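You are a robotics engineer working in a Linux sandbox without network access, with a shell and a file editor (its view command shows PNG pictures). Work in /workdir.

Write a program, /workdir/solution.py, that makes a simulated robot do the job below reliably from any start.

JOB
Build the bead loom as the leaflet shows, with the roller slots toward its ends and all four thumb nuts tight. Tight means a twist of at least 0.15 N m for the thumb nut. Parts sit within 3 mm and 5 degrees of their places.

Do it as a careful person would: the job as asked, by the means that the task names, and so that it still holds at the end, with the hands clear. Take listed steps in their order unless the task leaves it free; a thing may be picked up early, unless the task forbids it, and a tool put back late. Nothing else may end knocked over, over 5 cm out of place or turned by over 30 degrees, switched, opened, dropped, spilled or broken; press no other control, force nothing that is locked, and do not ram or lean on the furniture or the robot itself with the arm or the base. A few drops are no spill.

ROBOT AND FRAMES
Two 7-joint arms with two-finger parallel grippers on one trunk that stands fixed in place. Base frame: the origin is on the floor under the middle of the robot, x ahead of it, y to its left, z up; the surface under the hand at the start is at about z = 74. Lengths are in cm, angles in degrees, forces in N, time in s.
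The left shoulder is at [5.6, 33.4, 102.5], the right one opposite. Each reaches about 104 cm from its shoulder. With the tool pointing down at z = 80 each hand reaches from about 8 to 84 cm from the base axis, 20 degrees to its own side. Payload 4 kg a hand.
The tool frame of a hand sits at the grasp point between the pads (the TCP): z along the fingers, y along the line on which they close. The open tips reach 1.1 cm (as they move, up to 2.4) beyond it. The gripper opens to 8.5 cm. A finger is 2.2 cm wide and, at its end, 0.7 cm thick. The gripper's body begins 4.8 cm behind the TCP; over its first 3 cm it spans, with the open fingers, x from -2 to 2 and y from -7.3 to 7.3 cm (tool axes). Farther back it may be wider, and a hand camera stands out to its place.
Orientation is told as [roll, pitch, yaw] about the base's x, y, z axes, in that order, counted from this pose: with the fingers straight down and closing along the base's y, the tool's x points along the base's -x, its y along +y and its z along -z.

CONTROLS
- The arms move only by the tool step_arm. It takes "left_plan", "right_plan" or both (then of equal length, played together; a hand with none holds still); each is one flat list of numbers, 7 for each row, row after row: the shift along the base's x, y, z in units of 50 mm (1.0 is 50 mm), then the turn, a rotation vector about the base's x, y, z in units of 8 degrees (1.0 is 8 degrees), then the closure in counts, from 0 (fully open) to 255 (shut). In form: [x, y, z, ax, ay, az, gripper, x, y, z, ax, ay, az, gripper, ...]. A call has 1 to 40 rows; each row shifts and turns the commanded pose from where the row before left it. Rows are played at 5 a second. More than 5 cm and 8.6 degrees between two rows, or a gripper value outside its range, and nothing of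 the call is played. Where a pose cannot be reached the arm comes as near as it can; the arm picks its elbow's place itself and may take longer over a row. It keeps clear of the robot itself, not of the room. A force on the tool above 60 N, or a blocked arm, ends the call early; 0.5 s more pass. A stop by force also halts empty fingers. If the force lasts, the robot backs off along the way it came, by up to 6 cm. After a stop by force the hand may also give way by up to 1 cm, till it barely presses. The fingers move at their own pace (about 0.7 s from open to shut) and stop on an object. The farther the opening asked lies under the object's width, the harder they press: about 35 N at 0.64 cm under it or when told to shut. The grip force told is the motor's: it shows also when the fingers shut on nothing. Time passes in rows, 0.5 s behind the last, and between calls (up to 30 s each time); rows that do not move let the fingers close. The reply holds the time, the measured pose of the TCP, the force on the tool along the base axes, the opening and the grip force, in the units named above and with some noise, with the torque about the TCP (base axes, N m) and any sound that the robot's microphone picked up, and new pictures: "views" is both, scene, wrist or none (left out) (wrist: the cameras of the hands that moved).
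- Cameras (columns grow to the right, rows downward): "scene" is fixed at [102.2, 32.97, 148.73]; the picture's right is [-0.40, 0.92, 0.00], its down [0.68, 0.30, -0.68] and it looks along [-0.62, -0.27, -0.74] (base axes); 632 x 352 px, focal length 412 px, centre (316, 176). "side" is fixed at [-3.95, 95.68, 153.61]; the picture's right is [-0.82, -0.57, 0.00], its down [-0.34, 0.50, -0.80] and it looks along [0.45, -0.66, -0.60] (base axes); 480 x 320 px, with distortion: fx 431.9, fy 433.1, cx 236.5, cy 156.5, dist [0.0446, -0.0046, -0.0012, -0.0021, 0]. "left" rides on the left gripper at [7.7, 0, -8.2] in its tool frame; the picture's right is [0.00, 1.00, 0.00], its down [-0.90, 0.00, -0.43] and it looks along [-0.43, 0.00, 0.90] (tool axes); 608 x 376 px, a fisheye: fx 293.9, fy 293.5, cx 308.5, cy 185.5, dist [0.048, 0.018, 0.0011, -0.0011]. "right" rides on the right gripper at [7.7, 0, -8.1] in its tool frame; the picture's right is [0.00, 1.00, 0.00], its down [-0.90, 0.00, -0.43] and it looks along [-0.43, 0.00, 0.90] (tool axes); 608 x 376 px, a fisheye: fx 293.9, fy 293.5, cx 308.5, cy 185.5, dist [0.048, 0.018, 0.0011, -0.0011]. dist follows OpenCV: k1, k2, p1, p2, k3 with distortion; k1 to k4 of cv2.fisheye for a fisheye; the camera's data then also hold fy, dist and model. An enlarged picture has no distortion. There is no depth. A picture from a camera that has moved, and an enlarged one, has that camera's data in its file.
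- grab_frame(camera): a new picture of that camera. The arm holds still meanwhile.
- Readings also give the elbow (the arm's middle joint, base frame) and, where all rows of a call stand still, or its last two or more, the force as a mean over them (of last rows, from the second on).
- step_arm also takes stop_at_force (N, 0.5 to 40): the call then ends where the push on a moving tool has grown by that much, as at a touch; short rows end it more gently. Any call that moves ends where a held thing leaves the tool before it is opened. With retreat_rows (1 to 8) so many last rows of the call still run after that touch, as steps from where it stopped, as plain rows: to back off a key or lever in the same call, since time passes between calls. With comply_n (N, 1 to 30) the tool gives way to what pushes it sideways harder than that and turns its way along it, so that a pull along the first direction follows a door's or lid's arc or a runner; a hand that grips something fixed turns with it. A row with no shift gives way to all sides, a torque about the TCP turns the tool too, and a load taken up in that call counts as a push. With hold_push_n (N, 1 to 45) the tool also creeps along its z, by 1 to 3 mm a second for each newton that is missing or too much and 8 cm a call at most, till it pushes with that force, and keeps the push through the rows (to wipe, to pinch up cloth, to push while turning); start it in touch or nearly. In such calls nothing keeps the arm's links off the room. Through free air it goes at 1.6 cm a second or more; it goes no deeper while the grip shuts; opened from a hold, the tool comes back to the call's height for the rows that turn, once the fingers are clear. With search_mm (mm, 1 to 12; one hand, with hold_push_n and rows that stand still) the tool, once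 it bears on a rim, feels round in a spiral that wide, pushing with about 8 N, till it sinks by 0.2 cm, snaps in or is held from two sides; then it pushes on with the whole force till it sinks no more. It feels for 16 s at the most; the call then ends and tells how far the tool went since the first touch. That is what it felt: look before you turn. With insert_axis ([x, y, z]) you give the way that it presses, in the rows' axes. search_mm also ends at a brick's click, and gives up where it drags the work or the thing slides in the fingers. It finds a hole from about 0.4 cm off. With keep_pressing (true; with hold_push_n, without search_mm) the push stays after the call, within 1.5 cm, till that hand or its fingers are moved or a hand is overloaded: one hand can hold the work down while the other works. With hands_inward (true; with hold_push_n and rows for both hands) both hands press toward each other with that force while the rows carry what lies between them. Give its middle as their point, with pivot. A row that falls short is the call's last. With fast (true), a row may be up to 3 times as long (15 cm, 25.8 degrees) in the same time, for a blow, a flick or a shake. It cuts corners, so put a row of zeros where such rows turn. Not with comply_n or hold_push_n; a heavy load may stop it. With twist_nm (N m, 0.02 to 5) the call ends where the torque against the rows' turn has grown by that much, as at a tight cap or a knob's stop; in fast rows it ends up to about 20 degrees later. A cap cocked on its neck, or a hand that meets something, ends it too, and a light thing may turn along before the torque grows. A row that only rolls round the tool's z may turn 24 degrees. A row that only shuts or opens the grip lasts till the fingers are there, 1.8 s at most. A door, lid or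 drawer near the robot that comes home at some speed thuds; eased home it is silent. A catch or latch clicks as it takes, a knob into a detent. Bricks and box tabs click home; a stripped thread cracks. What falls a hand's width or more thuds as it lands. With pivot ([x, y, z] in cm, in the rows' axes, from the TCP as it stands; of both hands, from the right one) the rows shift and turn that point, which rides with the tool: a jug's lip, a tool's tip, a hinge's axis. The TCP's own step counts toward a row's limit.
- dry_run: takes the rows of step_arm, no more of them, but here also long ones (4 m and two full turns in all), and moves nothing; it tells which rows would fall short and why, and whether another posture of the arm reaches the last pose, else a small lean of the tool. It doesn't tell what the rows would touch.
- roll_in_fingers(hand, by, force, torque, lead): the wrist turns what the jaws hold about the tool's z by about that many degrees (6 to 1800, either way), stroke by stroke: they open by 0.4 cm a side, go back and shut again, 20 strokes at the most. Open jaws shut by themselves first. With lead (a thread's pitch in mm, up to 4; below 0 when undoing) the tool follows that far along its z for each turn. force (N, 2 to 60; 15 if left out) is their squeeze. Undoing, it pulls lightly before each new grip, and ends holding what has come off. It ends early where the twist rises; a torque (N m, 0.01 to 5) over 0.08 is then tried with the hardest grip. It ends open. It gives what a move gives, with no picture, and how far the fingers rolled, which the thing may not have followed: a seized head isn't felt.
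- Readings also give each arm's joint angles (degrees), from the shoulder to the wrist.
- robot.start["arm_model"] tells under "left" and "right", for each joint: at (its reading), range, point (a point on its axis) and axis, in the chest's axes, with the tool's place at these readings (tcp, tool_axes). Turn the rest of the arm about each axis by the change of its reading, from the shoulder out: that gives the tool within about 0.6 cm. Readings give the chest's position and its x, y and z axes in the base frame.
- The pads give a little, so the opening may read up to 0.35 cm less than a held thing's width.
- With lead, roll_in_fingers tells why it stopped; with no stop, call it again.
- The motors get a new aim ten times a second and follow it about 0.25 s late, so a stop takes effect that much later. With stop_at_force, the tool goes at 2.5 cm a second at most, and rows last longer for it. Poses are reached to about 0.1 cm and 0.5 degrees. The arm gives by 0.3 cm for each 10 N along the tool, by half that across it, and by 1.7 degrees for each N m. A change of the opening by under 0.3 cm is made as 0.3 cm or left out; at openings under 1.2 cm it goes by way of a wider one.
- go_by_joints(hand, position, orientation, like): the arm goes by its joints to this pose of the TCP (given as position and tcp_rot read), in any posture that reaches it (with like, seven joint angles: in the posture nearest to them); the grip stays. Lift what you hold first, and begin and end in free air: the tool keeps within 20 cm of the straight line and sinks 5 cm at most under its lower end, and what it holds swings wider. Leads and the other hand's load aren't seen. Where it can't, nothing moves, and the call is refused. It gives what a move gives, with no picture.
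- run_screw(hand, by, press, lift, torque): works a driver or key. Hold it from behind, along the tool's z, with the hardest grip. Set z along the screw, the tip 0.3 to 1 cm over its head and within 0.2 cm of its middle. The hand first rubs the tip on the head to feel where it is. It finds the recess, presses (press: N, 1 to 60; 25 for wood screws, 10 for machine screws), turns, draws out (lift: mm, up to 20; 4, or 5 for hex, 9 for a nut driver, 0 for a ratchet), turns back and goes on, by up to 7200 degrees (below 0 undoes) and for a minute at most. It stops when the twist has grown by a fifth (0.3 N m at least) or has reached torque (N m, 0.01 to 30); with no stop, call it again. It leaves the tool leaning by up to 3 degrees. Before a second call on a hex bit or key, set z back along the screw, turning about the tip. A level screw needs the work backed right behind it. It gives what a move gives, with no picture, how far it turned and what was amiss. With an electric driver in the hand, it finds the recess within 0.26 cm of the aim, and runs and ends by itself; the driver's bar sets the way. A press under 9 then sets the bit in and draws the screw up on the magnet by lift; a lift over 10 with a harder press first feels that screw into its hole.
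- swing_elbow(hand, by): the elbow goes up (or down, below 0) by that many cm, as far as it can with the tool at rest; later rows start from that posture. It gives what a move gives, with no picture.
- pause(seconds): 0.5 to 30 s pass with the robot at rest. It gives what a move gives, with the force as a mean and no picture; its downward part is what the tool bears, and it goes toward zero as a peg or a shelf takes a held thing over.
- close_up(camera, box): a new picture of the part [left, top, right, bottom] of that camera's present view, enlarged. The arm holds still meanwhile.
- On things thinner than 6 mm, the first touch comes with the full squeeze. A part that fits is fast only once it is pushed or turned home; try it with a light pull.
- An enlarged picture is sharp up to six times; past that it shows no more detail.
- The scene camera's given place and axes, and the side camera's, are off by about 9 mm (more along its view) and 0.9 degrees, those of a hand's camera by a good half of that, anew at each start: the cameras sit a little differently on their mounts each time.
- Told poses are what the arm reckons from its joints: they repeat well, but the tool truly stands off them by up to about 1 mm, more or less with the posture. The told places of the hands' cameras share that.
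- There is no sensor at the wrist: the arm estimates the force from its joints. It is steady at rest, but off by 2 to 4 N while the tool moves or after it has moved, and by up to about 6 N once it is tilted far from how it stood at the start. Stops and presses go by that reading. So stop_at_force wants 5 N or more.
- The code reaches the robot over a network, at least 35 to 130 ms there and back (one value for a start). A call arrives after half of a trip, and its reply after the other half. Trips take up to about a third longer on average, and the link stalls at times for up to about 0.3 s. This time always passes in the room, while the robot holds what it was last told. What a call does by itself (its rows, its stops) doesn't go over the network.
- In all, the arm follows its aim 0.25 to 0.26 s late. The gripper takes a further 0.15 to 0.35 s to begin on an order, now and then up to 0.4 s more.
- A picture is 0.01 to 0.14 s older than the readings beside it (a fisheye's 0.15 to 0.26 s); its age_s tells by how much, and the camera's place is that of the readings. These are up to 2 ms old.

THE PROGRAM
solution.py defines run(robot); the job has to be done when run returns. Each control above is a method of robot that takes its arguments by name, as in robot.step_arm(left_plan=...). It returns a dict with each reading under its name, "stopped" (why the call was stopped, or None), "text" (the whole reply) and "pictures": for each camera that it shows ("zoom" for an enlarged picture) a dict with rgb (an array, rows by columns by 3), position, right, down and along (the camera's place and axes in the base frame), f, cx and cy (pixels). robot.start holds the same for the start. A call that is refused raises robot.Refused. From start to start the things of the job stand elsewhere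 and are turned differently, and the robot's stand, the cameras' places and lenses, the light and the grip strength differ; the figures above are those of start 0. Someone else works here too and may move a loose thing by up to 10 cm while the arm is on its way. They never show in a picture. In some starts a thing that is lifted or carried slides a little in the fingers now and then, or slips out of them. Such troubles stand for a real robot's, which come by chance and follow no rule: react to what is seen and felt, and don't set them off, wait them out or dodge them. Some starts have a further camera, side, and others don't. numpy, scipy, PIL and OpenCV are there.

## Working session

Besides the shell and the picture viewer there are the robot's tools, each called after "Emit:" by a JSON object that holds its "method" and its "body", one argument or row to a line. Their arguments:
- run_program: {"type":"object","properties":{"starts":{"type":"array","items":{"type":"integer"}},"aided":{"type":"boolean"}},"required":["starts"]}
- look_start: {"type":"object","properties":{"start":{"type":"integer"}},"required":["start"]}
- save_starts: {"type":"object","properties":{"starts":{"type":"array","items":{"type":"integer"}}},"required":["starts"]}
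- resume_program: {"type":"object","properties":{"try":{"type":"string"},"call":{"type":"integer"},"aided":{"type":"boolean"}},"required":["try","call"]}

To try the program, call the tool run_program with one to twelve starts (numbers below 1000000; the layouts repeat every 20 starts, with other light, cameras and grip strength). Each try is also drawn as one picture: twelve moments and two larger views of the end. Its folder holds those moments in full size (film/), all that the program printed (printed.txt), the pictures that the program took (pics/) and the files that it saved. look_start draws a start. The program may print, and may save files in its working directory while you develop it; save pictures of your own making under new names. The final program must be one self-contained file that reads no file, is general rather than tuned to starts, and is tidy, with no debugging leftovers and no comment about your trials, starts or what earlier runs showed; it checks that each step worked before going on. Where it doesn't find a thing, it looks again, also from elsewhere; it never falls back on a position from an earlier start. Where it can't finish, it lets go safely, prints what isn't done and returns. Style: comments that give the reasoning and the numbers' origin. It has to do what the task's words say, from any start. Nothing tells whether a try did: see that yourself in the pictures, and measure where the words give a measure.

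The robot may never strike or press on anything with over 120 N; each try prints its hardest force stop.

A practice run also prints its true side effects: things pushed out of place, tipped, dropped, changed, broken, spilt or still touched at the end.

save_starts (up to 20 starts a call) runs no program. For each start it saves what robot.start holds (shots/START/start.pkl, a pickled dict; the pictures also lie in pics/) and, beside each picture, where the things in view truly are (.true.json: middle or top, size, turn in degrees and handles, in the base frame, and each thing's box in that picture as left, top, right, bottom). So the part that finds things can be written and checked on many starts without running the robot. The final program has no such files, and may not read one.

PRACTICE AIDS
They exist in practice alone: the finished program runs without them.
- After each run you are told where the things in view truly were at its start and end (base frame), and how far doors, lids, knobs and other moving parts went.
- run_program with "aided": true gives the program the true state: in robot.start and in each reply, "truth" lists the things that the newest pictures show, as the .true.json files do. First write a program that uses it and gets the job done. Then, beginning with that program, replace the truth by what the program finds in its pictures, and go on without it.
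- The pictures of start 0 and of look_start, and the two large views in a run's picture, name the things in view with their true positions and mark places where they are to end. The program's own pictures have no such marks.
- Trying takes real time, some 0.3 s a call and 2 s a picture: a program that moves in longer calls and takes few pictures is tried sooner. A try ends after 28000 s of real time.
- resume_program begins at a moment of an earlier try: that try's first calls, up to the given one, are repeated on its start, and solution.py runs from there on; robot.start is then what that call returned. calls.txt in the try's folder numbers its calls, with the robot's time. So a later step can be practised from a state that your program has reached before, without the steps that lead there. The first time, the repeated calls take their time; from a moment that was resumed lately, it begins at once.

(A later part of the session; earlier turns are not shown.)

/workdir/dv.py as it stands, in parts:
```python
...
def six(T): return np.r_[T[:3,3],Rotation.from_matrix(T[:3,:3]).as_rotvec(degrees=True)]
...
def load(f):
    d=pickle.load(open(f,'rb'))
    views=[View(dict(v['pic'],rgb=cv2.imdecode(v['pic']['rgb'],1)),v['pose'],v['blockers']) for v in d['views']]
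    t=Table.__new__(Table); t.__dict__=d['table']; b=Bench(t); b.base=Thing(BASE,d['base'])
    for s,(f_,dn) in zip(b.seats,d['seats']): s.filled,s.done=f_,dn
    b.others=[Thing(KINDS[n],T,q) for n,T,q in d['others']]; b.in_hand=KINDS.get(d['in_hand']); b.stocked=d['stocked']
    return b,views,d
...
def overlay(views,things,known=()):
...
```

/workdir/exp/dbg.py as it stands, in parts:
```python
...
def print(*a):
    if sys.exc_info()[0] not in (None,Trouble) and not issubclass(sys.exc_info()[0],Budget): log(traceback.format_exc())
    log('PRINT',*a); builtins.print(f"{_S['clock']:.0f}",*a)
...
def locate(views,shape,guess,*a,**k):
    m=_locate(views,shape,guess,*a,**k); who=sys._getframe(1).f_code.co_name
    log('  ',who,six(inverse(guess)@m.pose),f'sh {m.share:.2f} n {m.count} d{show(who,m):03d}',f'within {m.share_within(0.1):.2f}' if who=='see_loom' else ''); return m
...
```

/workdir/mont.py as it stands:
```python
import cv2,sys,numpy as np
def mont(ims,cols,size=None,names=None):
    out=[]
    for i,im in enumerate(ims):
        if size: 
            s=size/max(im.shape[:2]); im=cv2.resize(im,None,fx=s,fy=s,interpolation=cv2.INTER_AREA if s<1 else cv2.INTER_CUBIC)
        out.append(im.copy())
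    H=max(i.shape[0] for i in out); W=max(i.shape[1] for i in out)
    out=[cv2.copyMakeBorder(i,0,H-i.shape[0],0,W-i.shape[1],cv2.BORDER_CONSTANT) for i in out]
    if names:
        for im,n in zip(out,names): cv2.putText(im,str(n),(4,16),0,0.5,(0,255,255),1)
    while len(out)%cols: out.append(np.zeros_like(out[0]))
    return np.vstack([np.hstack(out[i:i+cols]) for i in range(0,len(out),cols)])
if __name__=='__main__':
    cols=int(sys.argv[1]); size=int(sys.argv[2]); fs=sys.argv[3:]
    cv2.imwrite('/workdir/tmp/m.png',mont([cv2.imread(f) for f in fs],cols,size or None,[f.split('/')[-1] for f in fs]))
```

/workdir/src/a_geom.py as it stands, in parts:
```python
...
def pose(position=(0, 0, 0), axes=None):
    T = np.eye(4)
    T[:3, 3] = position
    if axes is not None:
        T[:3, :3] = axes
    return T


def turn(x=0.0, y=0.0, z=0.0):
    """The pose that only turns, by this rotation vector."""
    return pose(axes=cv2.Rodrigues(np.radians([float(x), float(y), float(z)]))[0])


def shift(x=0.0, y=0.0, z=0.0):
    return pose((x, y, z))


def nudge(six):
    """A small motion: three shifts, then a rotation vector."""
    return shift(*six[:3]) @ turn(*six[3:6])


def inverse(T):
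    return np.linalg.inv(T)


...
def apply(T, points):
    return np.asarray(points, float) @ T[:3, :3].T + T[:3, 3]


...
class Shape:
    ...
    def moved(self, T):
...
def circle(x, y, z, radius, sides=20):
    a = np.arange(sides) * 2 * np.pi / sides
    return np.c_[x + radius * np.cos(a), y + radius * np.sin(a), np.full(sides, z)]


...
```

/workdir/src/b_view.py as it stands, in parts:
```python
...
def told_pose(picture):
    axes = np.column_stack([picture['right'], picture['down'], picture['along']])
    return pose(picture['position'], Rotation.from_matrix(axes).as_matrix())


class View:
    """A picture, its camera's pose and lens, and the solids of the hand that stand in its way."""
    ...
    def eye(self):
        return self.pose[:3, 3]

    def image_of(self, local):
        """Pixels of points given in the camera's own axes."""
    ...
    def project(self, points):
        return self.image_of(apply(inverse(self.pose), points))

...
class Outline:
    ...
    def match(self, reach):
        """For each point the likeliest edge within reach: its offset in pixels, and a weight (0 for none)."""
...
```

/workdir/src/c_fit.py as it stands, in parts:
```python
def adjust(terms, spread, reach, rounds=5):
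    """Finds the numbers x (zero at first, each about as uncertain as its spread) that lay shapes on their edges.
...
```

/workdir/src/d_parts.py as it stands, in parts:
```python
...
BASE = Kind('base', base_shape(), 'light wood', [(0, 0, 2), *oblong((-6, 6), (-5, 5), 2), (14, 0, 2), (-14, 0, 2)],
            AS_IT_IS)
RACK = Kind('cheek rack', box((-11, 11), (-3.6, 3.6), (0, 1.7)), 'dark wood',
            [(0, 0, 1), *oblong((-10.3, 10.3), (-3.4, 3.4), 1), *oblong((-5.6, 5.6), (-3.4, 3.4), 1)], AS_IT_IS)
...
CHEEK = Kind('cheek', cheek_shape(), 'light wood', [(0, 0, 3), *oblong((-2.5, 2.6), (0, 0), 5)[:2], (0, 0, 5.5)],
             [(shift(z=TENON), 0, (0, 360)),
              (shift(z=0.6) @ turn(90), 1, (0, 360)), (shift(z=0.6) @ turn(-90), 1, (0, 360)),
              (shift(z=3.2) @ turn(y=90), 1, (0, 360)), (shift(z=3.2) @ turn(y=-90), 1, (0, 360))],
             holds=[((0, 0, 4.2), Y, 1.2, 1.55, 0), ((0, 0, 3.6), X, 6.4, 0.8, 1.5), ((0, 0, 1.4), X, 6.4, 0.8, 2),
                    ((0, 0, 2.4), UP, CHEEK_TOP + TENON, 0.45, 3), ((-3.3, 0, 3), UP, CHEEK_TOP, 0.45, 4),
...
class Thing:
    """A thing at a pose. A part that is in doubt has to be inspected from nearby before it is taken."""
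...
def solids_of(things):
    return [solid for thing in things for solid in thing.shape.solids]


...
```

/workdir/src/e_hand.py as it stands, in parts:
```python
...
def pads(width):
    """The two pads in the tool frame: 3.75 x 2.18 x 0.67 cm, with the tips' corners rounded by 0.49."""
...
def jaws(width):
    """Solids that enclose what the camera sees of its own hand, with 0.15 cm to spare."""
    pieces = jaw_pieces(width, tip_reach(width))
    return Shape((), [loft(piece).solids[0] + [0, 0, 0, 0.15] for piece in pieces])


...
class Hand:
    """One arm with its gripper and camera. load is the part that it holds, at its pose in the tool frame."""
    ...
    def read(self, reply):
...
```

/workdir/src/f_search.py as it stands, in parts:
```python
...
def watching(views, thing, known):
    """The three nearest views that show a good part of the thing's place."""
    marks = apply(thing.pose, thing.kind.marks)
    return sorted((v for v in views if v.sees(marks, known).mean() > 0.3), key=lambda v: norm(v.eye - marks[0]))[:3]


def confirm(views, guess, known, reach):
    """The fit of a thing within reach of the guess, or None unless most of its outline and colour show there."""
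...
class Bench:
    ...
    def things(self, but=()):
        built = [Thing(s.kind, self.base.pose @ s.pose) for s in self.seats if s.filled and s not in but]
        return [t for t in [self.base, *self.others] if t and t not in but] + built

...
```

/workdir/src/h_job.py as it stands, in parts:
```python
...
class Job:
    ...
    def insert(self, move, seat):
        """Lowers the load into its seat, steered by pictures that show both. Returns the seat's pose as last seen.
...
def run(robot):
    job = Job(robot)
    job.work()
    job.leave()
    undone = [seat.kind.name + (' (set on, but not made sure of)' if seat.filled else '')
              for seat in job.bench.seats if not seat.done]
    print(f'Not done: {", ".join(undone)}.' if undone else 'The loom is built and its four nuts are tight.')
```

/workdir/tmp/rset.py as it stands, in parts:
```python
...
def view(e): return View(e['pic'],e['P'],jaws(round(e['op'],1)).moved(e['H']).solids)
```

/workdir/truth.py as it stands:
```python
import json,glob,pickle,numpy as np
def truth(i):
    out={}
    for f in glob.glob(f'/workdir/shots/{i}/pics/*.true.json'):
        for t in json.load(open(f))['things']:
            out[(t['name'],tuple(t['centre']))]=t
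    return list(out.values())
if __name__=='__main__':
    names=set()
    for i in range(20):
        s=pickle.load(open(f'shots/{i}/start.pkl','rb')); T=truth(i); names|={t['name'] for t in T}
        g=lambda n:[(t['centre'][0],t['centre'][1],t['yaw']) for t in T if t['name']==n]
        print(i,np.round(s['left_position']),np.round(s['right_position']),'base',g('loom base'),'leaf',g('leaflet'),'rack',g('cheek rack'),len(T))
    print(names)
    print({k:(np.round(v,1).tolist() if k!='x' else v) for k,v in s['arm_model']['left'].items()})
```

```bash
cd /workdir && cat > tmp/rk.py <<'E'
import sys,re
sys.path.insert(0,'/workdir')
from dv import *
for f in sorted(glob.glob('runs/0[23]*/stock00[3-5]*.pkl')):
    log=open(os.path.dirname(f)+'/log.txt').read()
    m=re.search(r'new cheek rack \[([^\]]*)\] yaw (-?\d+)',log)
    if not m: continue
    b,views,d=load(f)
    if d['stocked']: continue
    p=np.array(m[1].split(),float)
    g=confirm(views,Thing(RACK,shift(*p[:2],p[2]-1)@turn(z=int(m[2]))),[],0.5)
    if not g: print(f,'no rack'); continue
    rack=Thing(RACK,g.pose); b.others=[rack]
    slots=[Thing(CHEEK, rack.pose @ shift(x, 0, 1.75) @ turn(z=90)) for x in (-8.4, -2.8, 2.8, 8.4)]
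    out=[]
    for slot in slots:
        known=solids_of(b.things()+[o for o in slots if o is not slot])
        fits=[confirm(views, Thing(CHEEK, slot.pose @ turn(z=yaw)), known, 0.5) for yaw in (0, 180)]
        out.append('/'.join(f'{x.share:.2f}' if x else '----' for x in fits))
    print(f.split('/')[1],f'rack z {p[2]-1-b.table.z:.2f}',*out,flush=True)
E
timeout 550 python3 tmp/rk.py
```

```text
021_start0 rack z 0.34 0.86/0.68 0.84/0.67 0.81/0.63 0.84/0.75
021_start10 rack z -0.04 0.66/0.88 0.65/0.88 0.67/0.89 0.70/0.85
021_start11 rack z -0.08 0.73/0.85 0.69/0.90 0.75/0.88 0.72/0.84
021_start12 rack z -0.25 0.73/0.86 0.75/0.85 0.65/0.83 0.66/0.77
021_start2 rack z -0.13 0.69/0.79 0.72/0.83 0.69/0.78 0.69/0.90
021_start3 rack z -0.06 0.64/0.88 0.70/0.85 0.68/0.84 0.73/0.84
021_start4 rack z -0.10 0.70/0.81 0.71/0.82 0.69/0.87 0.71/0.82
021_start6 rack z -0.09 0.83/0.70 0.84/0.68 0.85/0.67 0.82/0.72
021_start7 rack z 0.02 0.79/0.71 0.81/0.71 0.81/---- 0.80/----
021_start8 rack z -0.02 0.67/0.90 0.67/0.89 0.70/0.88 0.63/0.81
022_start1 rack z -0.02 0.79/0.68 0.77/---- 0.83/0.66 0.79/0.71
022_start13 rack z 0.01 0.71/0.91 0.77/0.86 0.70/0.83 0.74/0.87
022_start14 rack z -0.02 0.64/0.83 0.69/0.84 0.67/0.82 0.65/0.84
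022_start15 rack z -0.01 0.69/0.85 0.71/0.88 0.74/0.88 0.65/0.81
022_start16 rack z -0.02 0.67/0.86 0.74/0.84 0.68/0.88 0.78/0.81
022_start17 rack z -0.13 0.62/0.86 0.67/0.87 0.67/0.86 0.69/0.82
022_start18 rack z -0.16 0.66/0.85 0.64/0.84 0.67/0.85 0.68/0.82
022_start19 rack z 0.09 0.86/0.66 0.89/0.69 0.92/0.73 0.92/0.69
023_start8 rack z 0.11 0.66/0.90 0.68/0.87 0.71/0.91 0.80/0.93
024_start1 rack z 0.07 0.88/0.71 0.81/---- 0.86/0.72 0.82/0.69
024_start13 rack z 0.09 0.68/0.86 0.73/0.84 0.68/0.78 0.77/0.86
024_start16 rack z -0.10 0.62/0.86 0.75/0.88 0.69/0.87 0.79/0.82
024_start17 rack z -0.18 0.67/0.85 0.63/0.84 0.72/0.89 0.73/0.81
024_start5 rack z -0.09 0.71/0.88 0.68/0.86 0.67/0.89 0.71/0.84
024_start9 rack z -0.00 0.80/0.71 0.83/0.64 0.81/0.62 0.87/0.66
025_start42 rack z 0.01 0.91/0.81 0.79/0.63 0.90/0.70 0.89/0.68
025_start43 rack z 0.02 0.64/0.83 0.66/0.80 0.70/0.82 0.67/0.79
025_start44 rack z -0.10 0.79/0.88 0.69/0.88 0.67/0.89 0.63/0.88
025_start46 rack z 0.16 0.82/0.63 0.88/0.75 0.85/0.73 0.84/0.69
025_start47 rack z 0.00 0.82/0.75 0.83/0.69 0.79/0.67 0.84/0.73
025_start48 rack z -0.10 0.67/0.87 0.68/0.84 0.65/0.86 0.62/0.84
025_start50 rack z -0.11 0.62/0.87 0.69/0.86 0.70/0.89 0.73/0.85
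025_start51 rack z 0.02 0.85/0.76 0.83/0.71 0.78/0.68 0.88/0.68
027_start4 rack z -0.05 0.73/0.81 0.71/0.87 0.73/0.87 0.70/0.84
027_start43 rack z 0.09 0.62/0.83 0.64/0.85 0.66/0.86 0.73/0.79
027_start44 rack z -0.12 0.75/0.87 0.69/0.90 0.73/0.90 0.64/0.85
027_start46 rack z 0.46 0.75/0.67 0.90/0.72 0.84/0.75 0.89/0.65
027_start48 rack z -0.07 0.62/0.87 0.65/0.86 0.66/0.88 0.63/0.87
027_start50 rack z -0.07 0.67/0.87 0.66/0.87 0.69/0.90 0.68/0.84
027_start6 rack z 0.02 0.85/0.65 0.89/0.67 0.89/0.70 0.88/0.74
027_start9 rack z -0.02 0.88/0.64 0.82/0.70 0.82/0.64 0.84/0.70
030_start60 rack z -0.09 0.85/0.71 0.87/0.65 0.89/0.71 0.88/0.68
030_start62 rack z -0.10 0.86/0.65 0.78/0.69 0.85/0.72 0.83/0.64
030_start63 rack z -0.09 0.64/0.86 0.67/0.83 0.68/0.80 0.73/0.85
030_start65 rack z -0.49 ----/0.60 ----/0.73 0.60/0.64 0.66/0.72
030_start67 rack z -0.09 0.86/0.73 0.85/0.77 0.84/0.65 0.89/0.71
030_start70 rack z -0.04 0.62/0.83 0.68/0.82 0.66/0.86 0.63/0.87
030_start71 rack z 0.03 0.67/0.87 0.73/0.81 0.71/0.82 0.72/0.85
030_start72 rack z 0.12 0.65/0.82 0.72/0.88 0.63/0.85 0.71/0.86
030_start73 rack z -0.10 0.69/0.86 0.66/0.87 0.66/0.82 0.77/0.87
030_start74 rack z 0.07 0.66/0.86 0.72/0.88 0.69/0.90 0.64/0.87
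```

```bash
cd /workdir && cat > tmp/rk2.py <<'E'
import sys,re
sys.path.insert(0,'/workdir')
from dv import *
b,views,d=load('runs/030_start65/stock0045.pkl')
g=confirm(views,Thing(RACK,shift(58.28,24.73,73.5)@turn(z=4)),[],0.5); print(six(g.pose),g.share)
g2=confirm(views,Thing(RACK,shift(58.1,24.7,74)@turn(z=3)),[],0.2); print(six(g2.pose),g2.share)
rack=Thing(RACK,shift(58.1,24.7,74)@turn(z=3))
slots=[Thing(CHEEK, rack.pose @ shift(x, 0, 1.75) @ turn(z=-90)) for x in (-8.4, -2.8, 2.8, 8.4)]
vs=watching(views,rack,[])
ims=overlay(vs,[rack,*slots])
for i,(v,im) in enumerate(zip(vs,ims)):
    c=v.project(rack.middle); x,y=int(np.clip(c[0]-130,0,608-260)),int(np.clip(c[1]-130,0,376-260))
    cv2.imwrite(f'tmp/o{i}.png',cv2.resize(im[y:y+260,x:x+260],None,fx=2,fy=2,interpolation=cv2.INTER_CUBIC)); print(v.eye)
E
python3 tmp/rk2.py; python3 mont.py 3 520 tmp/o0.png tmp/o1.png tmp/o2.png; grep -h "camera \[" runs/030_start65/log.txt; grep "see_part\|see_loom" runs/030_start65/log.txt | head -12 | cut -c1-120
```

```text
[58.3  24.68 73.18 -0.03 -0.05  3.86] 0.6277293562889099
    38 #19   camera [  7.83   0.03  -8.03 -19.64 -19.79  87.48] base [59.13 -0.78 73.91  0.    0.   67.6 ]
    61 #28   camera [  7.62  -0.25  -7.3  -19.19 -20.14  88.31] base [59.01 -0.79 73.98  0.    0.   66.84]
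   132 #50    see_part [ 0.15 -0.04  0.15  0.3  -0.89  1.7 ] sh 0.95 n 284 d008 
   136 #53    see_part [-0.01  0.02 -0.02  0.04  0.06  0.12] sh 0.94 n 289 d009 
   152 #60    see_loom [ 0.05 -0.26 -0.03  0.    0.04  0.41] sh 1.00 n 212 d011 within 1.00
   155 #63    see_loom [-0.03 -0.01 -0.01  0.    0.05  0.07] sh 1.00 n 222 d013 within 1.00
   162 #68    see_loom [ 0.03  0.01 -0.02 -0.01  0.05 -0.01] sh 1.00 n 309 d014 within 1.00
   172 #74    see_part [ 0.26 -0.18  0.51 -0.49 -1.96  0.21] sh 0.82 n 284 d016 
   177 #77    see_part [ 0.22 -0.01 -0.11 -0.08 -2.29 -0.04] sh 0.94 n 287 d017 
   190 #84    see_loom [-0.09  0.39 -0.07  0.02  0.01 -0.04] sh 1.00 n 221 d019 within 1.00
   193 #87    see_loom [ 0.03  0.01 -0.07  0.03 -0.   -0.01] sh 1.00 n 219 d021 within 1.00
   201 #92    see_loom [-0.05 -0.01 -0.08  0.01  0.01 -0.02] sh 1.00 n 308 d022 within 1.00
   210 #98    see_part [ 0.04 -0.02  0.52 -0.14  0.97  2.42] sh 0.64 n 302 d024 
   214 #101    see_part [ 0.    0.03 -0.08  0.32 -0.63  0.14] sh 0.60 n 291 d025 Traceback (most recent call last):
  File "/workdir/tmp/rk2.py", line 6, in <module>
    g2=confirm(views,Thing(RACK,shift(58.1,24.7,74)@turn(z=3)),[],0.2); print(six(g2.pose),g2.share)
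                                                                                  ^^^^^^^
AttributeError: 'NoneType' object has no attribute 'pose'
[ WARN:0@0.019] global loadsave.cpp:275 findDecoder imread_('tmp/o0.png'): can't open/read file: check file path/integrity
[ WARN:0@0.019] global loadsave.cpp:275 findDecoder imread_('tmp/o1.png'): can't open/read file: check file path/integrity
[ WARN:0@0.019] global loadsave.cpp:275 findDecoder imread_('tmp/o2.png'): can't open/read file: check file path/integrity
Traceback (most recent call last):
  File "/workdir/mont.py", line 16, in <module>
    cv2.imwrite('/workdir/tmp/m.png',mont([cv2.imread(f) for f in fs],cols,size or None,[f.split('/')[-1] for f in fs]))
                                     ~~~~^^^^^^^^^^^^^^^^^^^^^^^^^^^^^^^^^^^^^^^^^^^^^^^^^^^^^^^^^^^^^^^^^^^^^^^^^^^^^^
  File "/workdir/mont.py", line 6, in mont
    s=size/max(im.shape[:2]); im=cv2.resize(im,None,fx=s,fy=s,interpolation=cv2.INTER_AREA if s<1 else cv2.INTER_CUBIC)
               ^^^^^^^^
AttributeError: 'NoneType' object has no attribute 'shape'
```

View /workdir/tmp/m.png

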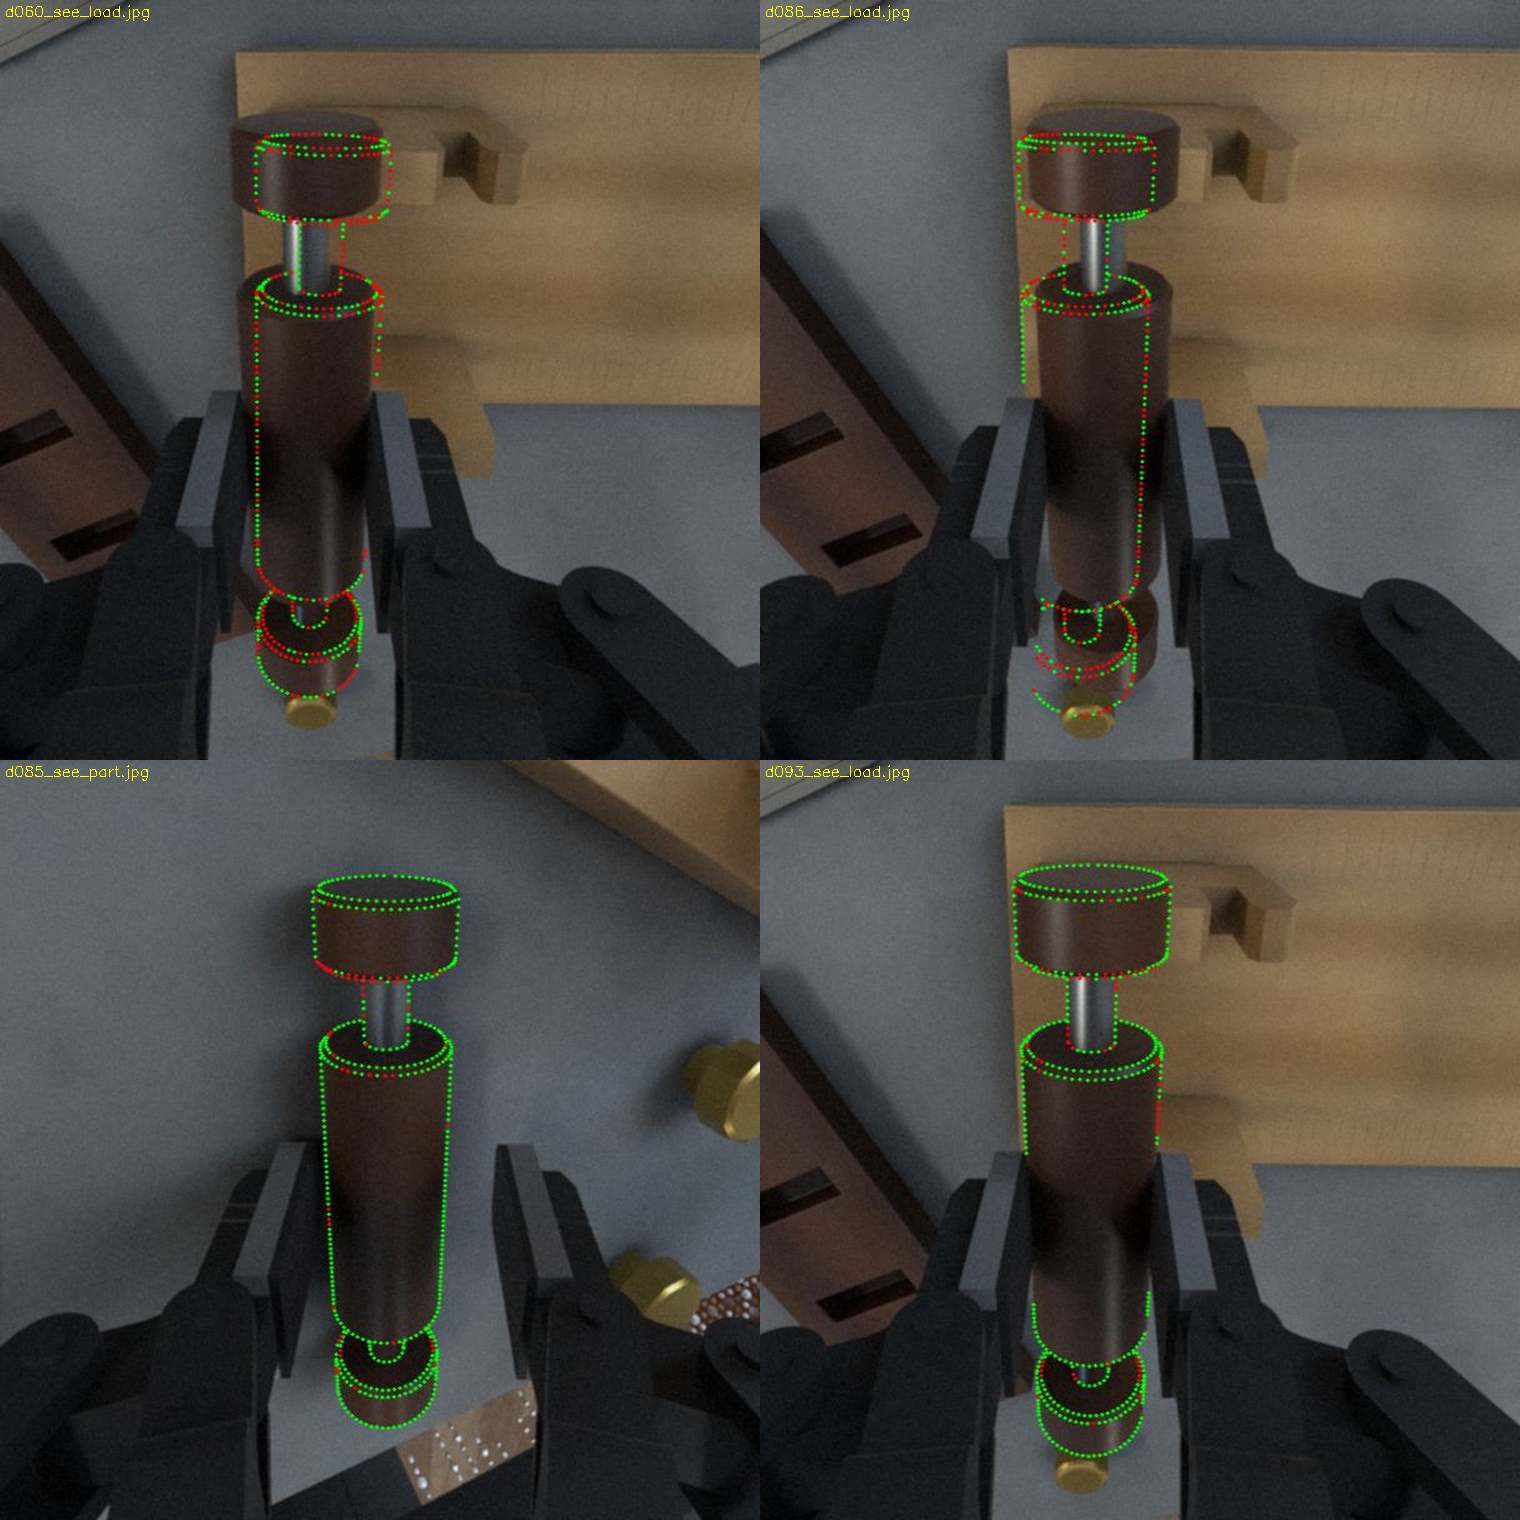

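```bash
cd /workdir && python3 - <<'E'
import glob,re,numpy as np
for f in sorted(glob.glob('runs/0[23]*/log.txt')):
    m=re.findall(r'camera \[([^\]]*)\] base \[([^\]]*)\]',open(f).read())
    if len(m)<2: continue
    a,b=(np.array(x[1].split(),float) for x in m[:2]); d=(a-b)[[0,1,2,5]]; d[3]=(d[3]+90)%180-90
    print(f.split('/')[1][4:],np.round(d,2),end=' | ' if np.abs(d[:3]).max()<0.09 and abs(d[3])<0.3 else ' <<<\n')
E
cd runs/030_start65; python3 ../../mont.py 4 390 d000* d001* d002* d003* d004* d005* d006* d007*
```

```text
start2 [-0.03 -0.04 -0.04 -0.16] | start0 [-0.01 -0.04 -0.06  0.03] | start10 [0.07 0.05 0.02 0.04] | start11 [ 0.02  0.01 -0.02 -0.08] | start12 [ 0.01 -0.05 -0.02 -0.03] | start2 [ 0.   -0.02 -0.05 -0.06] | start3 [ 0.1   0.09  0.   -0.1 ] <<<
start4 [ 0.02 -0.12 -0.07 -0.07] <<<
start6 [-0.03  0.01 -0.05  0.12] | start7 [ 0.02 -0.07  0.03 -0.02] | start8 [-0.03  0.08  0.02  0.  ] | start1 [ 0.03 -0.07  0.06 -0.2 ] | start13 [-0.08  0.    0.02 -0.1 ] | start14 [ 0.03  0.09  0.01 -0.08] <<<
start15 [ 0.   -0.01 -0.06 -0.05] | start16 [ 0.01  0.02 -0.04  0.01] | start17 [-0.13  0.03 -0.1  -0.06] <<<
start18 [ 0.07 -0.03  0.02 -0.3 ] | start19 [ 0.02 -0.04  0.06 -0.11] | start8 [-0.02  0.08  0.01 -0.06] | start1 [ 0.03 -0.06  0.07 -0.2 ] | start13 [-0.06  0.01  0.02 -0.05] | start16 [ 0.03  0.01 -0.01 -0.07] | start17 [-0.14  0.05 -0.11 -0.01] <<<
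start5 [-0.02  0.08 -0.09 -0.01] | start9 [-0.07 -0.02 -0.09  0.  ] <<<
start42 [-0.15 -0.01 -0.05 -0.06] <<<
start43 [-0.06  0.08  0.02  0.06] | start44 [ 0.01  0.08 -0.09  0.16] <<<
start46 [-0.11 -0.03 -0.1   0.02] <<<
start47 [-0.1   0.09 -0.01  0.09] <<<
start48 [ 0.04  0.   -0.01  0.14] | start50 [ 0.03  0.01 -0.06  0.02] | start51 [0.03 0.02 0.13 0.06] <<<
start4 [-0.02 -0.15 -0.05 -0.05] <<<
start43 [-0.04  0.01  0.06  0.12] | start44 [ 0.01  0.09 -0.08  0.13] <<<
start46 [-0.05  0.03  0.09  0.46] <<<
start48 [ 0.06 -0.02 -0.03  0.16] | start50 [ 0.02  0.05 -0.05 -0.07] | start6 [-0.09  0.   -0.07  0.16] <<<
start9 [-0.11 -0.03 -0.08 -0.09] <<<
start60 [ 0.02  0.05  0.01 -0.02] | start61 [-0.02 -0.04 -0.12 -0.07] <<<
start62 [0.03 0.08 0.   0.1 ] | start63 [-0.04  0.06 -0.03  0.04] | start65 [ 0.12  0.01 -0.07  0.76] <<<
start67 [ 0.02 -0.07  0.05 -0.05] | start70 [ 0.03  0.02 -0.01 -0.08] | start71 [-0.03 -0.01 -0.02 -0.07] | start72 [ 0.03  0.06  0.03 -0.04] | start73 [ 0.01 -0.11 -0.02  0.07] <<<
start74 [-0.04  0.03 -0.01 -0.21] | start75 [ 0.05 -0.1  -0.17 -0.1 ] <<<
```

View /workdir/tmp/m.png

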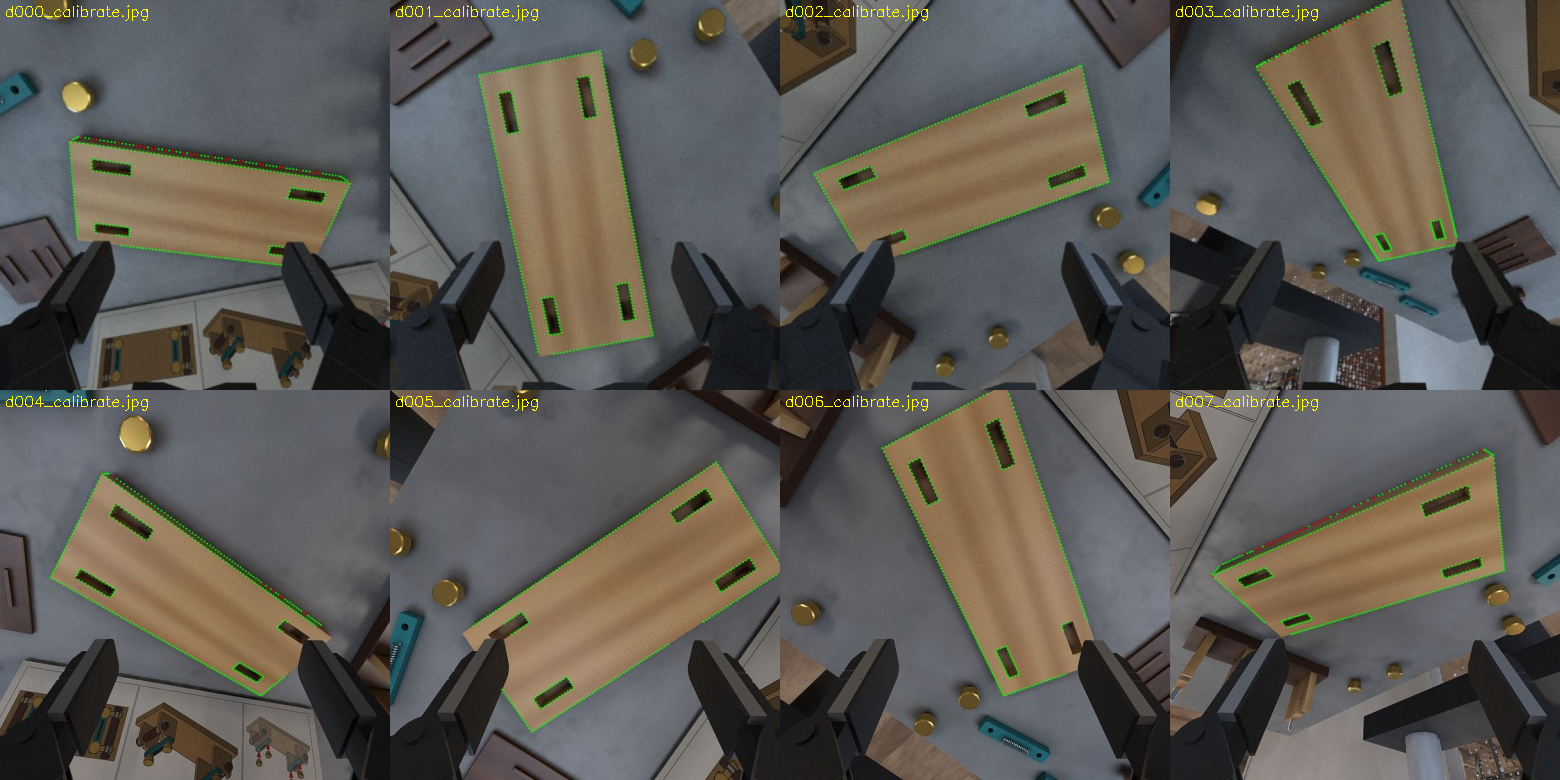

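Emit:
{"method": "save_starts", "body": {
  "starts": [65,46]
}}

```text
shots/65: start.pkl, pics/000_scene.true.json, pics/000_right.true.json, pics/000_left.true.json, pics/000_side.true.json
shots/46: start.pkl, pics/000_scene.true.json, pics/000_right.true.json, pics/000_left.true.json, pics/000_side.true.json
```

```bash
cd /workdir && ls runs/030_start65/pics | head -40 | tr '\n' ' '; cat runs/030_start65/pics/$(ls runs/030_start65/pics | grep zoom.json | head -1); head -30 runs/030_start65/calls.txt | tr '\n' ';'; ls shots | tr '\n' ' '
```

```text
000_left.json 000_left.png 000_right.json 000_right.png 000_scene.json 000_scene.png 000_side.json 000_side.png 003_right.json 003_right.png 005_right.json 005_right.png 009_left.json 009_left.png 011_left.json 011_left.png 015_zoom.json 015_zoom.png 018_zoom.json 018_zoom.png 020_zoom.json 020_zoom.png 023_zoom.json 023_zoom.png 027_zoom.json 027_zoom.png 030_zoom.json 030_zoom.png 032_zoom.json 032_zoom.png 035_zoom.json 035_zoom.png 038_right.json 038_right.png 040_right.json 040_right.png 043_right.json 043_right.png 045_right.json 045_right.png {"position": [45.71, 1.82, 99.37], "right": [0.2484, 0.9687, 0.0016], "down": [0.8748, -0.2251, 0.429], "along": [0.4159, -0.1053, -0.9033], "f": 363.4, "cx": 313.1, "cy": 298.6, "age_s": 0.203}1 1.0 s step_arm;2 2.8 s step_arm;3 2.8 s grab_frame;4 4.6 s step_arm;5 4.6 s grab_frame;6 5.6 s step_arm;7 7.4 s step_arm;8 7.4 s grab_frame;9 9.2 s step_arm;10 9.2 s grab_frame;11 23.9 s step_arm;12 26.5 s step_arm;13 26.5 s close_up;14 30.2 s step_arm;15 30.2 s close_up;16 34.0 s step_arm;17 34.1 s close_up;18 38.2 s step_arm;19 38.2 s close_up;20 45.4 s step_arm;21 48.8 s step_arm;22 48.9 s close_up;23 52.7 s step_arm;24 52.8 s close_up;25 56.9 s step_arm;26 56.9 s close_up;27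 61.0 s step_arm;28 61.1 s close_up;29 68.1 s step_arm;30 68.2 s grab_frame;0 1 10 11 12 13 14 15 16 17 18 19 2 3 4 46 5 6 65 7 8 9 
```

```bash
cd /workdir && cat > tmp/cal2.py <<'E'
import sys,re,json
sys.path.insert(0,'/workdir')
from dv import *
import dv
def pic(f):
    p=json.load(open(f)); p['rgb']=cv2.imread(f[:-4]+'png')[:,:,::-1]; return p
def data(run,side):
    n=int(run.split('start')[1]); st=pickle.load(open(f'shots/{n if os.path.exists(f"shots/{n}") else n%20}/start.pkl','rb'))
    class R: start=st
    hand=Hand(R,side); told=hand.camera
    zs=sorted(glob.glob(f'runs/{run}/pics/*zoom.json'))[:8]; zs=zs[:4] if side=='left' else zs[4:]
    m=re.findall(r'camera \[([^\]]*)\] base \[([^\]]*)\]',open(f'runs/{run}/log.txt').read())
    b=np.array(m[1][1].split(),float); base=shift(*b[:3])@turn(z=b[5])
    views,stands,outlines=[],[],[]
    for z in zs:
        p=pic(z); S=told_pose(p)@inverse(told); stands.append(S)
        views.append(View(p,S@told,jaws(8.5).moved(S).solids))
        outlines+=locate(views[-1:],BASE.shape,base,[1.5,1.5,1.2,0,0,2],[1,1,1,1,1,3]).outlines
    return told,base,views,stands,outlines
def solve(told,base,views,stands,outlines,stages,verbose=True):
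    camera=told
    spread = np.array([0.6] * 6 + [1, 1, 1, 2] + [0.04, 0.04, 0.04, 0.08, 0.08, 0.08] * len(views))
    def mount(x): return camera @ nudge(x[:6])
    def placed(x, k): return stands[k] @ nudge(x[10 + 6 * k:16 + 6 * k]) @ mount(x), base @ nudge([*x[6:9], 0, 0, x[9]])
    def misfit(x):
        offs = [o.view.image_of(apply(np.linalg.solve(*placed(x, k)), o.points[::10])) - o.pixels[::10] for k, o in enumerate(outlines)]
        return np.r_[np.concatenate(offs).ravel() / 3, x / spread]
    x = least_squares(misfit, np.zeros(len(spread)), x_scale=spread).x
    on_base = [(view, BASE.shape, (), partial(placed, k=k)) for k, view in enumerate(views)]
    on_pads = [(View(v.picture, camera), pads(8.53), (), lambda x: (mount(x), np.eye(4))) for v in views]
    if verbose: print('lsq',six(inverse(told)@mount(x)),six(placed(x,0)[1]))
    for withpads, reach in stages:
        camera, base = mount(x), placed(x, 0)[1]
        x, share, outs = adjust(on_base+on_pads*withpads, spread, reach)
        if verbose: print(withpads,reach,six(inverse(told)@mount(x)),six(placed(x,0)[1]),round(share,2),'\n',x[10:].reshape(-1,6))
    return mount(x),placed(x,0)[1],outs
if __name__=='__main__':
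    D=data(sys.argv[1],sys.argv[2]); c,b,outs=solve(*D,((0,0.4),(1,0.2)))
    for i,o in enumerate(outs[4:]):
        im=cv2.resize(o.view.rgb[:,:,::-1],None,fx=2,fy=2,interpolation=cv2.INTER_CUBIC); im=np.clip(255*(im/255.)**0.6,0,255).astype(np.uint8); off,w=o.match(2)
        for q,k,ww in zip(o.pixels,off,w): cv2.circle(im,(int(q[0]*2+1),int(q[1]*2+1)),2,(0,255,0) if ww>0 and abs(k)<1.3 else (0,0,255),-1)
        cv2.imwrite(f'tmp/o{i}.png',im[700:1200]); print(np.mean(np.minimum(2*w,1)*(abs(off)<1.3)))
E
python3 tmp/cal2.py 030_start65 left && python3 mont.py 1 1250 tmp/o0.png tmp/o2.png
```

```text
lsq [ 0.13 -0.17  0.03  0.27 -0.11 -0.13] [59.13 -0.9  73.89  0.    0.   66.77]
0 0.4 [ 0.12 -0.16  0.03  0.29 -0.09 -0.37] [59.13 -0.89 73.89  0.    0.   67.  ] 0.96 
 [[-0.01 -0.01 -0.05 -0.04 -0.03  0.08]
 [-0.01  0.02  0.04 -0.03 -0.04 -0.02]
 [ 0.01 -0.01  0.    0.05  0.01 -0.03]
 [ 0.01 -0.01  0.01  0.02  0.06 -0.04]]
1 0.2 [ 0.25 -0.14 -0.12  0.24 -0.27 -0.27] [59.13 -0.87 74.05  0.    0.   66.85] 0.93 
 [[-0.03 -0.01 -0.05 -0.04 -0.03  0.09]
 [-0.   -0.02  0.05 -0.02 -0.03  0.02]
 [ 0.   -0.04  0.01  0.07 -0.   -0.01]
 [-0.03 -0.06  0.01  0.07  0.03 -0.08]]
0.92808115
0.94139445
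0.87510276
0.8590685
```

View /workdir/tmp/m.png

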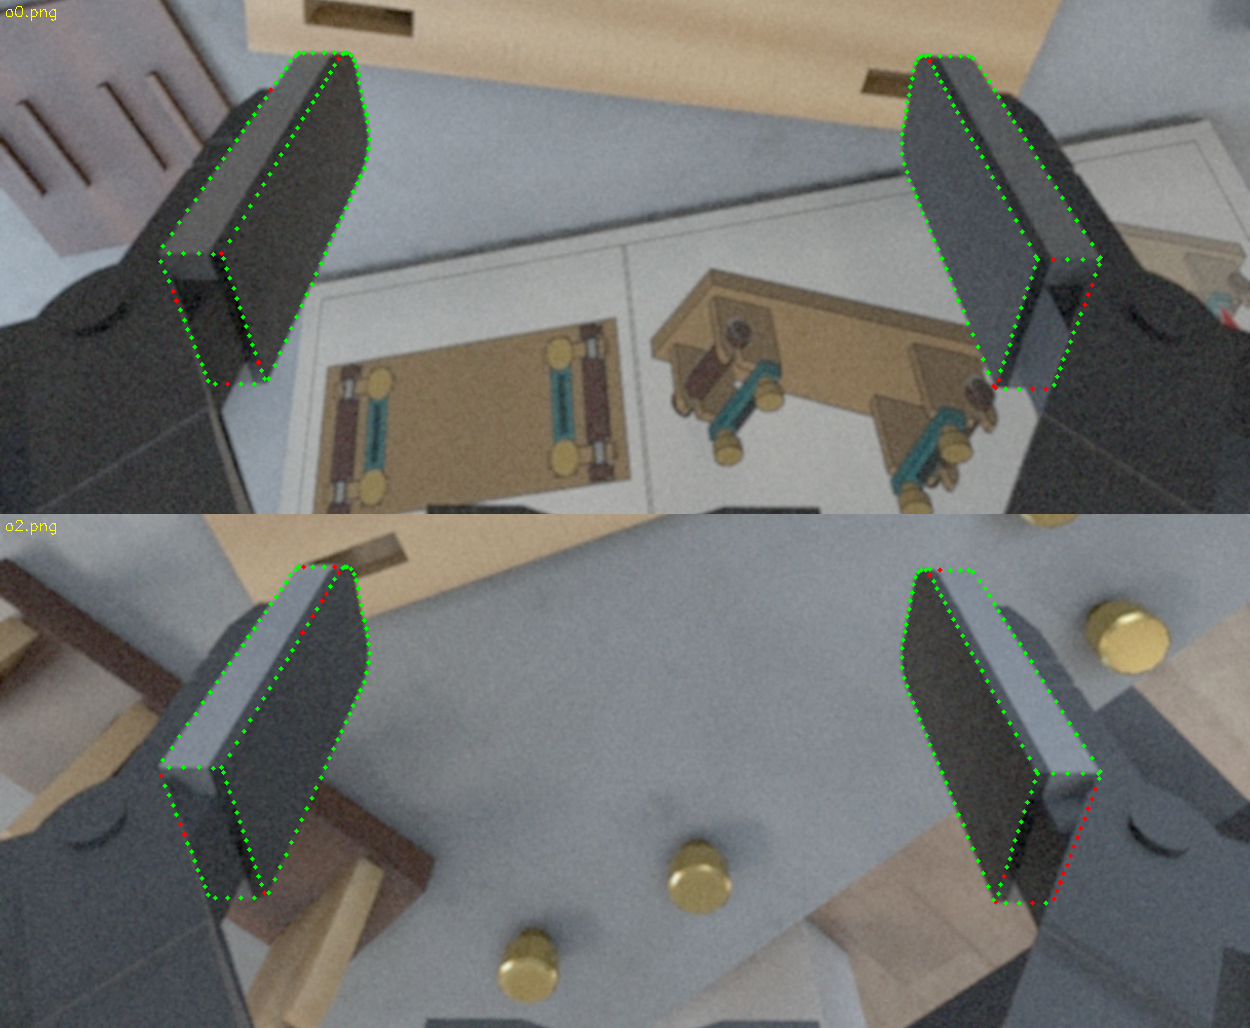

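```bash
cd /workdir && cat > tmp/cal3.py <<'E'
import sys
sys.path.insert(0,'/workdir/tmp'); sys.path.insert(0,'/workdir')
from cal2 import *
rng=np.random.default_rng(0)
told,base,views,stands,outlines=data(sys.argv[1],sys.argv[2])
for k in range(8):
    d=rng.normal(size=6)*[.5,.5,.4,0,0,1]
    r=[]
    for stages in (((0,.4),(1,.2)),((0,.4),(1,.4),(1,.2)),((0,.4),(1,.2),(1,.2))):
        t=time.time(); c,b,outs=solve(told,base@nudge(d),views,stands,outlines,stages,False)
        sh=np.mean([np.mean(np.minimum(2*w,1)*(abs(off)<1.3)) for off,w in(o.match(2) for o in outs[4:])])
        r.append(f'{six(b)[[2,5]]} {sh:.2f} {time.time()-t:.0f}s')
    print(d[[2,5]],*r,sep=' | ',flush=True)
E
timeout 560 python3 tmp/cal3.py 030_start65 left
```

```text
[0.26 0.36] | [74.05 66.85] 0.90 1s | [74.05 66.85] 0.90 1s | [74.05 66.85] 0.90 1s
[-0.28  0.04] | [74.05 66.85] 0.90 1s | [74.05 66.85] 0.90 1s | [74.05 66.85] 0.90 1s
[-0.5  -0.32] | [74.05 66.85] 0.90 1s | [74.05 66.85] 0.90 1s | [74.05 66.85] 0.90 1s
[-0.05  0.35] | [74.05 66.85] 0.90 1s | [74.05 66.85] 0.90 1s | [74.05 66.85] 0.90 1s
[-0.3   0.22] | [74.05 66.85] 0.90 1s | [74.05 66.85] 0.90 1s | [74.05 66.85] 0.90 1s
[-0.06  0.36] | [74.05 66.85] 0.90 1s | [74.05 66.85] 0.90 1s | [74.05 66.85] 0.90 1s
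[0.31 1.51] | [74.05 66.85] 0.90 1s | [74.05 66.85] 0.90 1s | [74.05 66.85] 0.90 1s
[0.11 1.96] | [74.05 66.86] 0.90 0s | [74.05 66.85] 0.90 1s | [74.05 66.85] 0.90 1s
```

```bash
cd /workdir && cat > tmp/cal4.py <<'E'
import sys
sys.path.insert(0,'/workdir/tmp'); sys.path.insert(0,'/workdir')
from cal2 import *
for run in sys.argv[1:]:
  m=re.findall(r'camera \[([^\]]*)\] base \[([^\]]*)\]',open(f'runs/{run}/log.txt').read())
  for i,side in enumerate(('left','right')):
    D=data(run,side); c,b,outs=solve(*D,((0,.4),(1,.2)),False)
    r=np.array(m[i][0].split(),float); R=pose(r[:3],Rotation.from_rotvec(r[3:],degrees=True).as_matrix())
    print(run,side,'run-offline camera (tool frame)',six(R@inverse(c)),'base',np.array(m[i][1].split(),float)-six(b),flush=True)
E
python3 tmp/cal4.py 030_start65 027_start46 030_start60 030_start62; head -12 runs/030_start65/joints.txt; for f in 015 018 020 023; do cat runs/030_start65/pics/${f}_zoom.json; echo; done
```

```text
030_start65 left run-offline camera (tool frame) [-0.02 -0.04  0.12 -0.07  0.04 -0.83] base [-0.    0.09 -0.14  0.    0.    0.75]
030_start65 right run-offline camera (tool frame) [-0.01  0.    0.02  0.01  0.03  0.  ] base [ 0.01 -0.03  0.01  0.    0.   -0.02]
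027_start46 left run-offline camera (tool frame) [-0.02  0.01 -0.01 -0.04 -0.07  0.23] base [ 0.05 -0.01  0.06  0.    0.   -0.26]
027_start46 right run-offline camera (tool frame) [-0.01 -0.    0.02 -0.11  0.17 -0.11] base [-0.04  0.03 -0.05  0.    0.    0.04]
030_start60 left run-offline camera (tool frame) [-0.01  0.    0.01  0.08  0.05  0.11] base [ 0.04  0.01  0.01  0.    0.   -0.03]
030_start60 right run-offline camera (tool frame) [-0.    0.    0.01 -0.05  0.1  -0.05] base [-0.02  0.02  0.03  0.    0.   -0.01]
030_start62 left run-offline camera (tool frame) [-0.01  0.    0.02  0.    0.13  0.01] base [-0.09 -0.12  0.    0.    0.   -0.09]
030_start62 right run-offline camera (tool frame) [-0.01 -0.    0.02 -0.08  0.09 -0.1 ] base [ 0.02 -0.01 -0.05  0.    0.   -0.11]
1 right [41, -20, 108] [0, 0, 0] [-31, 22, -72, 89, 21, 84, 138] [18, -42, 142]
2 right [44, -22, 108] [0, 15, -10] [-22, 34, -63, 73, 19, 100, 132] [27, -43, 138]
4 right [44, -22, 108] [0, -10, -10] [-36, 15, -70, 94, 22, 74, 132] [14, -40, 143]
6 left [44, 15, 108] [0, 0, 0] [-4, 19, -42, 83, 12, 83, 143] [19, 35, 143]
7 left [44, 22, 108] [0, 15, 10] [-11, 26, -38, 74, 7, 97, 145] [24, 37, 140]
9 left [44, 22, 108] [0, -10, 10] [-14, 8, -39, 95, 11, 71, 143] [11, 35, 144]
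11 right [42, -45, 103] [0, 0, -45] [-62, 20, -59, 96, 18, 74, 135] [12, -46, 142]
12 left [53, 0, 91] [0, 0, -14] [17, 48, -39, 68, 29, 74, 140] [36, 25, 131]
14 left [58, 1, 90] [0, 22, 56] [8, 55, -32, 57, 4, 75, 95] [40, 29, 127]
16 left [57, -2, 92] [0, 10, 136] [31, 41, -4, 72, 1, 58, 10] [30, 19, 134]
18 left [63, 5, 91] [0, -15, -134] [23, 56, 10, 43, -22, 89, -60] [38, 20, 126]
20 left [42, 45, 103] [0, 0, 45] [-34, 12, -19, 96, 4, 72, 149] [13, 38, 144]
{"position": [45.71, 1.82, 99.37], "right": [0.2484, 0.9687, 0.0016], "down": [0.8748, -0.2251, 0.429], "along": [0.4159, -0.1053, -0.9033], "f": 363.4, "cx": 313.1, "cy": 298.6, "age_s": 0.203}
{"position": [55.66, -2.09, 99.95], "right": [-0.8258, 0.564, -0.0003], "down": [0.563, 0.8245, 0.0573], "along": [0.0325, 0.0472, -0.9984], "f": 363.4, "cx": 313.1, "cy": 298.6, "age_s": 0.18}
{"position": [61.45, -5.92, 101.03], "right": [-0.6964, -0.7176, 0.0017], "down": [-0.6906, 0.6708, 0.2703], "along": [-0.195, 0.1871, -0.9628], "f": 363.4, "cx": 313.1, "cy": 298.6, "age_s": 0.184}
{"position": [69.28, 11.95, 97.29], "right": [0.7141, -0.7, -0.0001], "down": [-0.5312, -0.5419, 0.6514], "along": [-0.456, -0.4651, -0.7588], "f": 363.4, "cx": 313.1, "cy": 298.6, "age_s": 0.171}
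```

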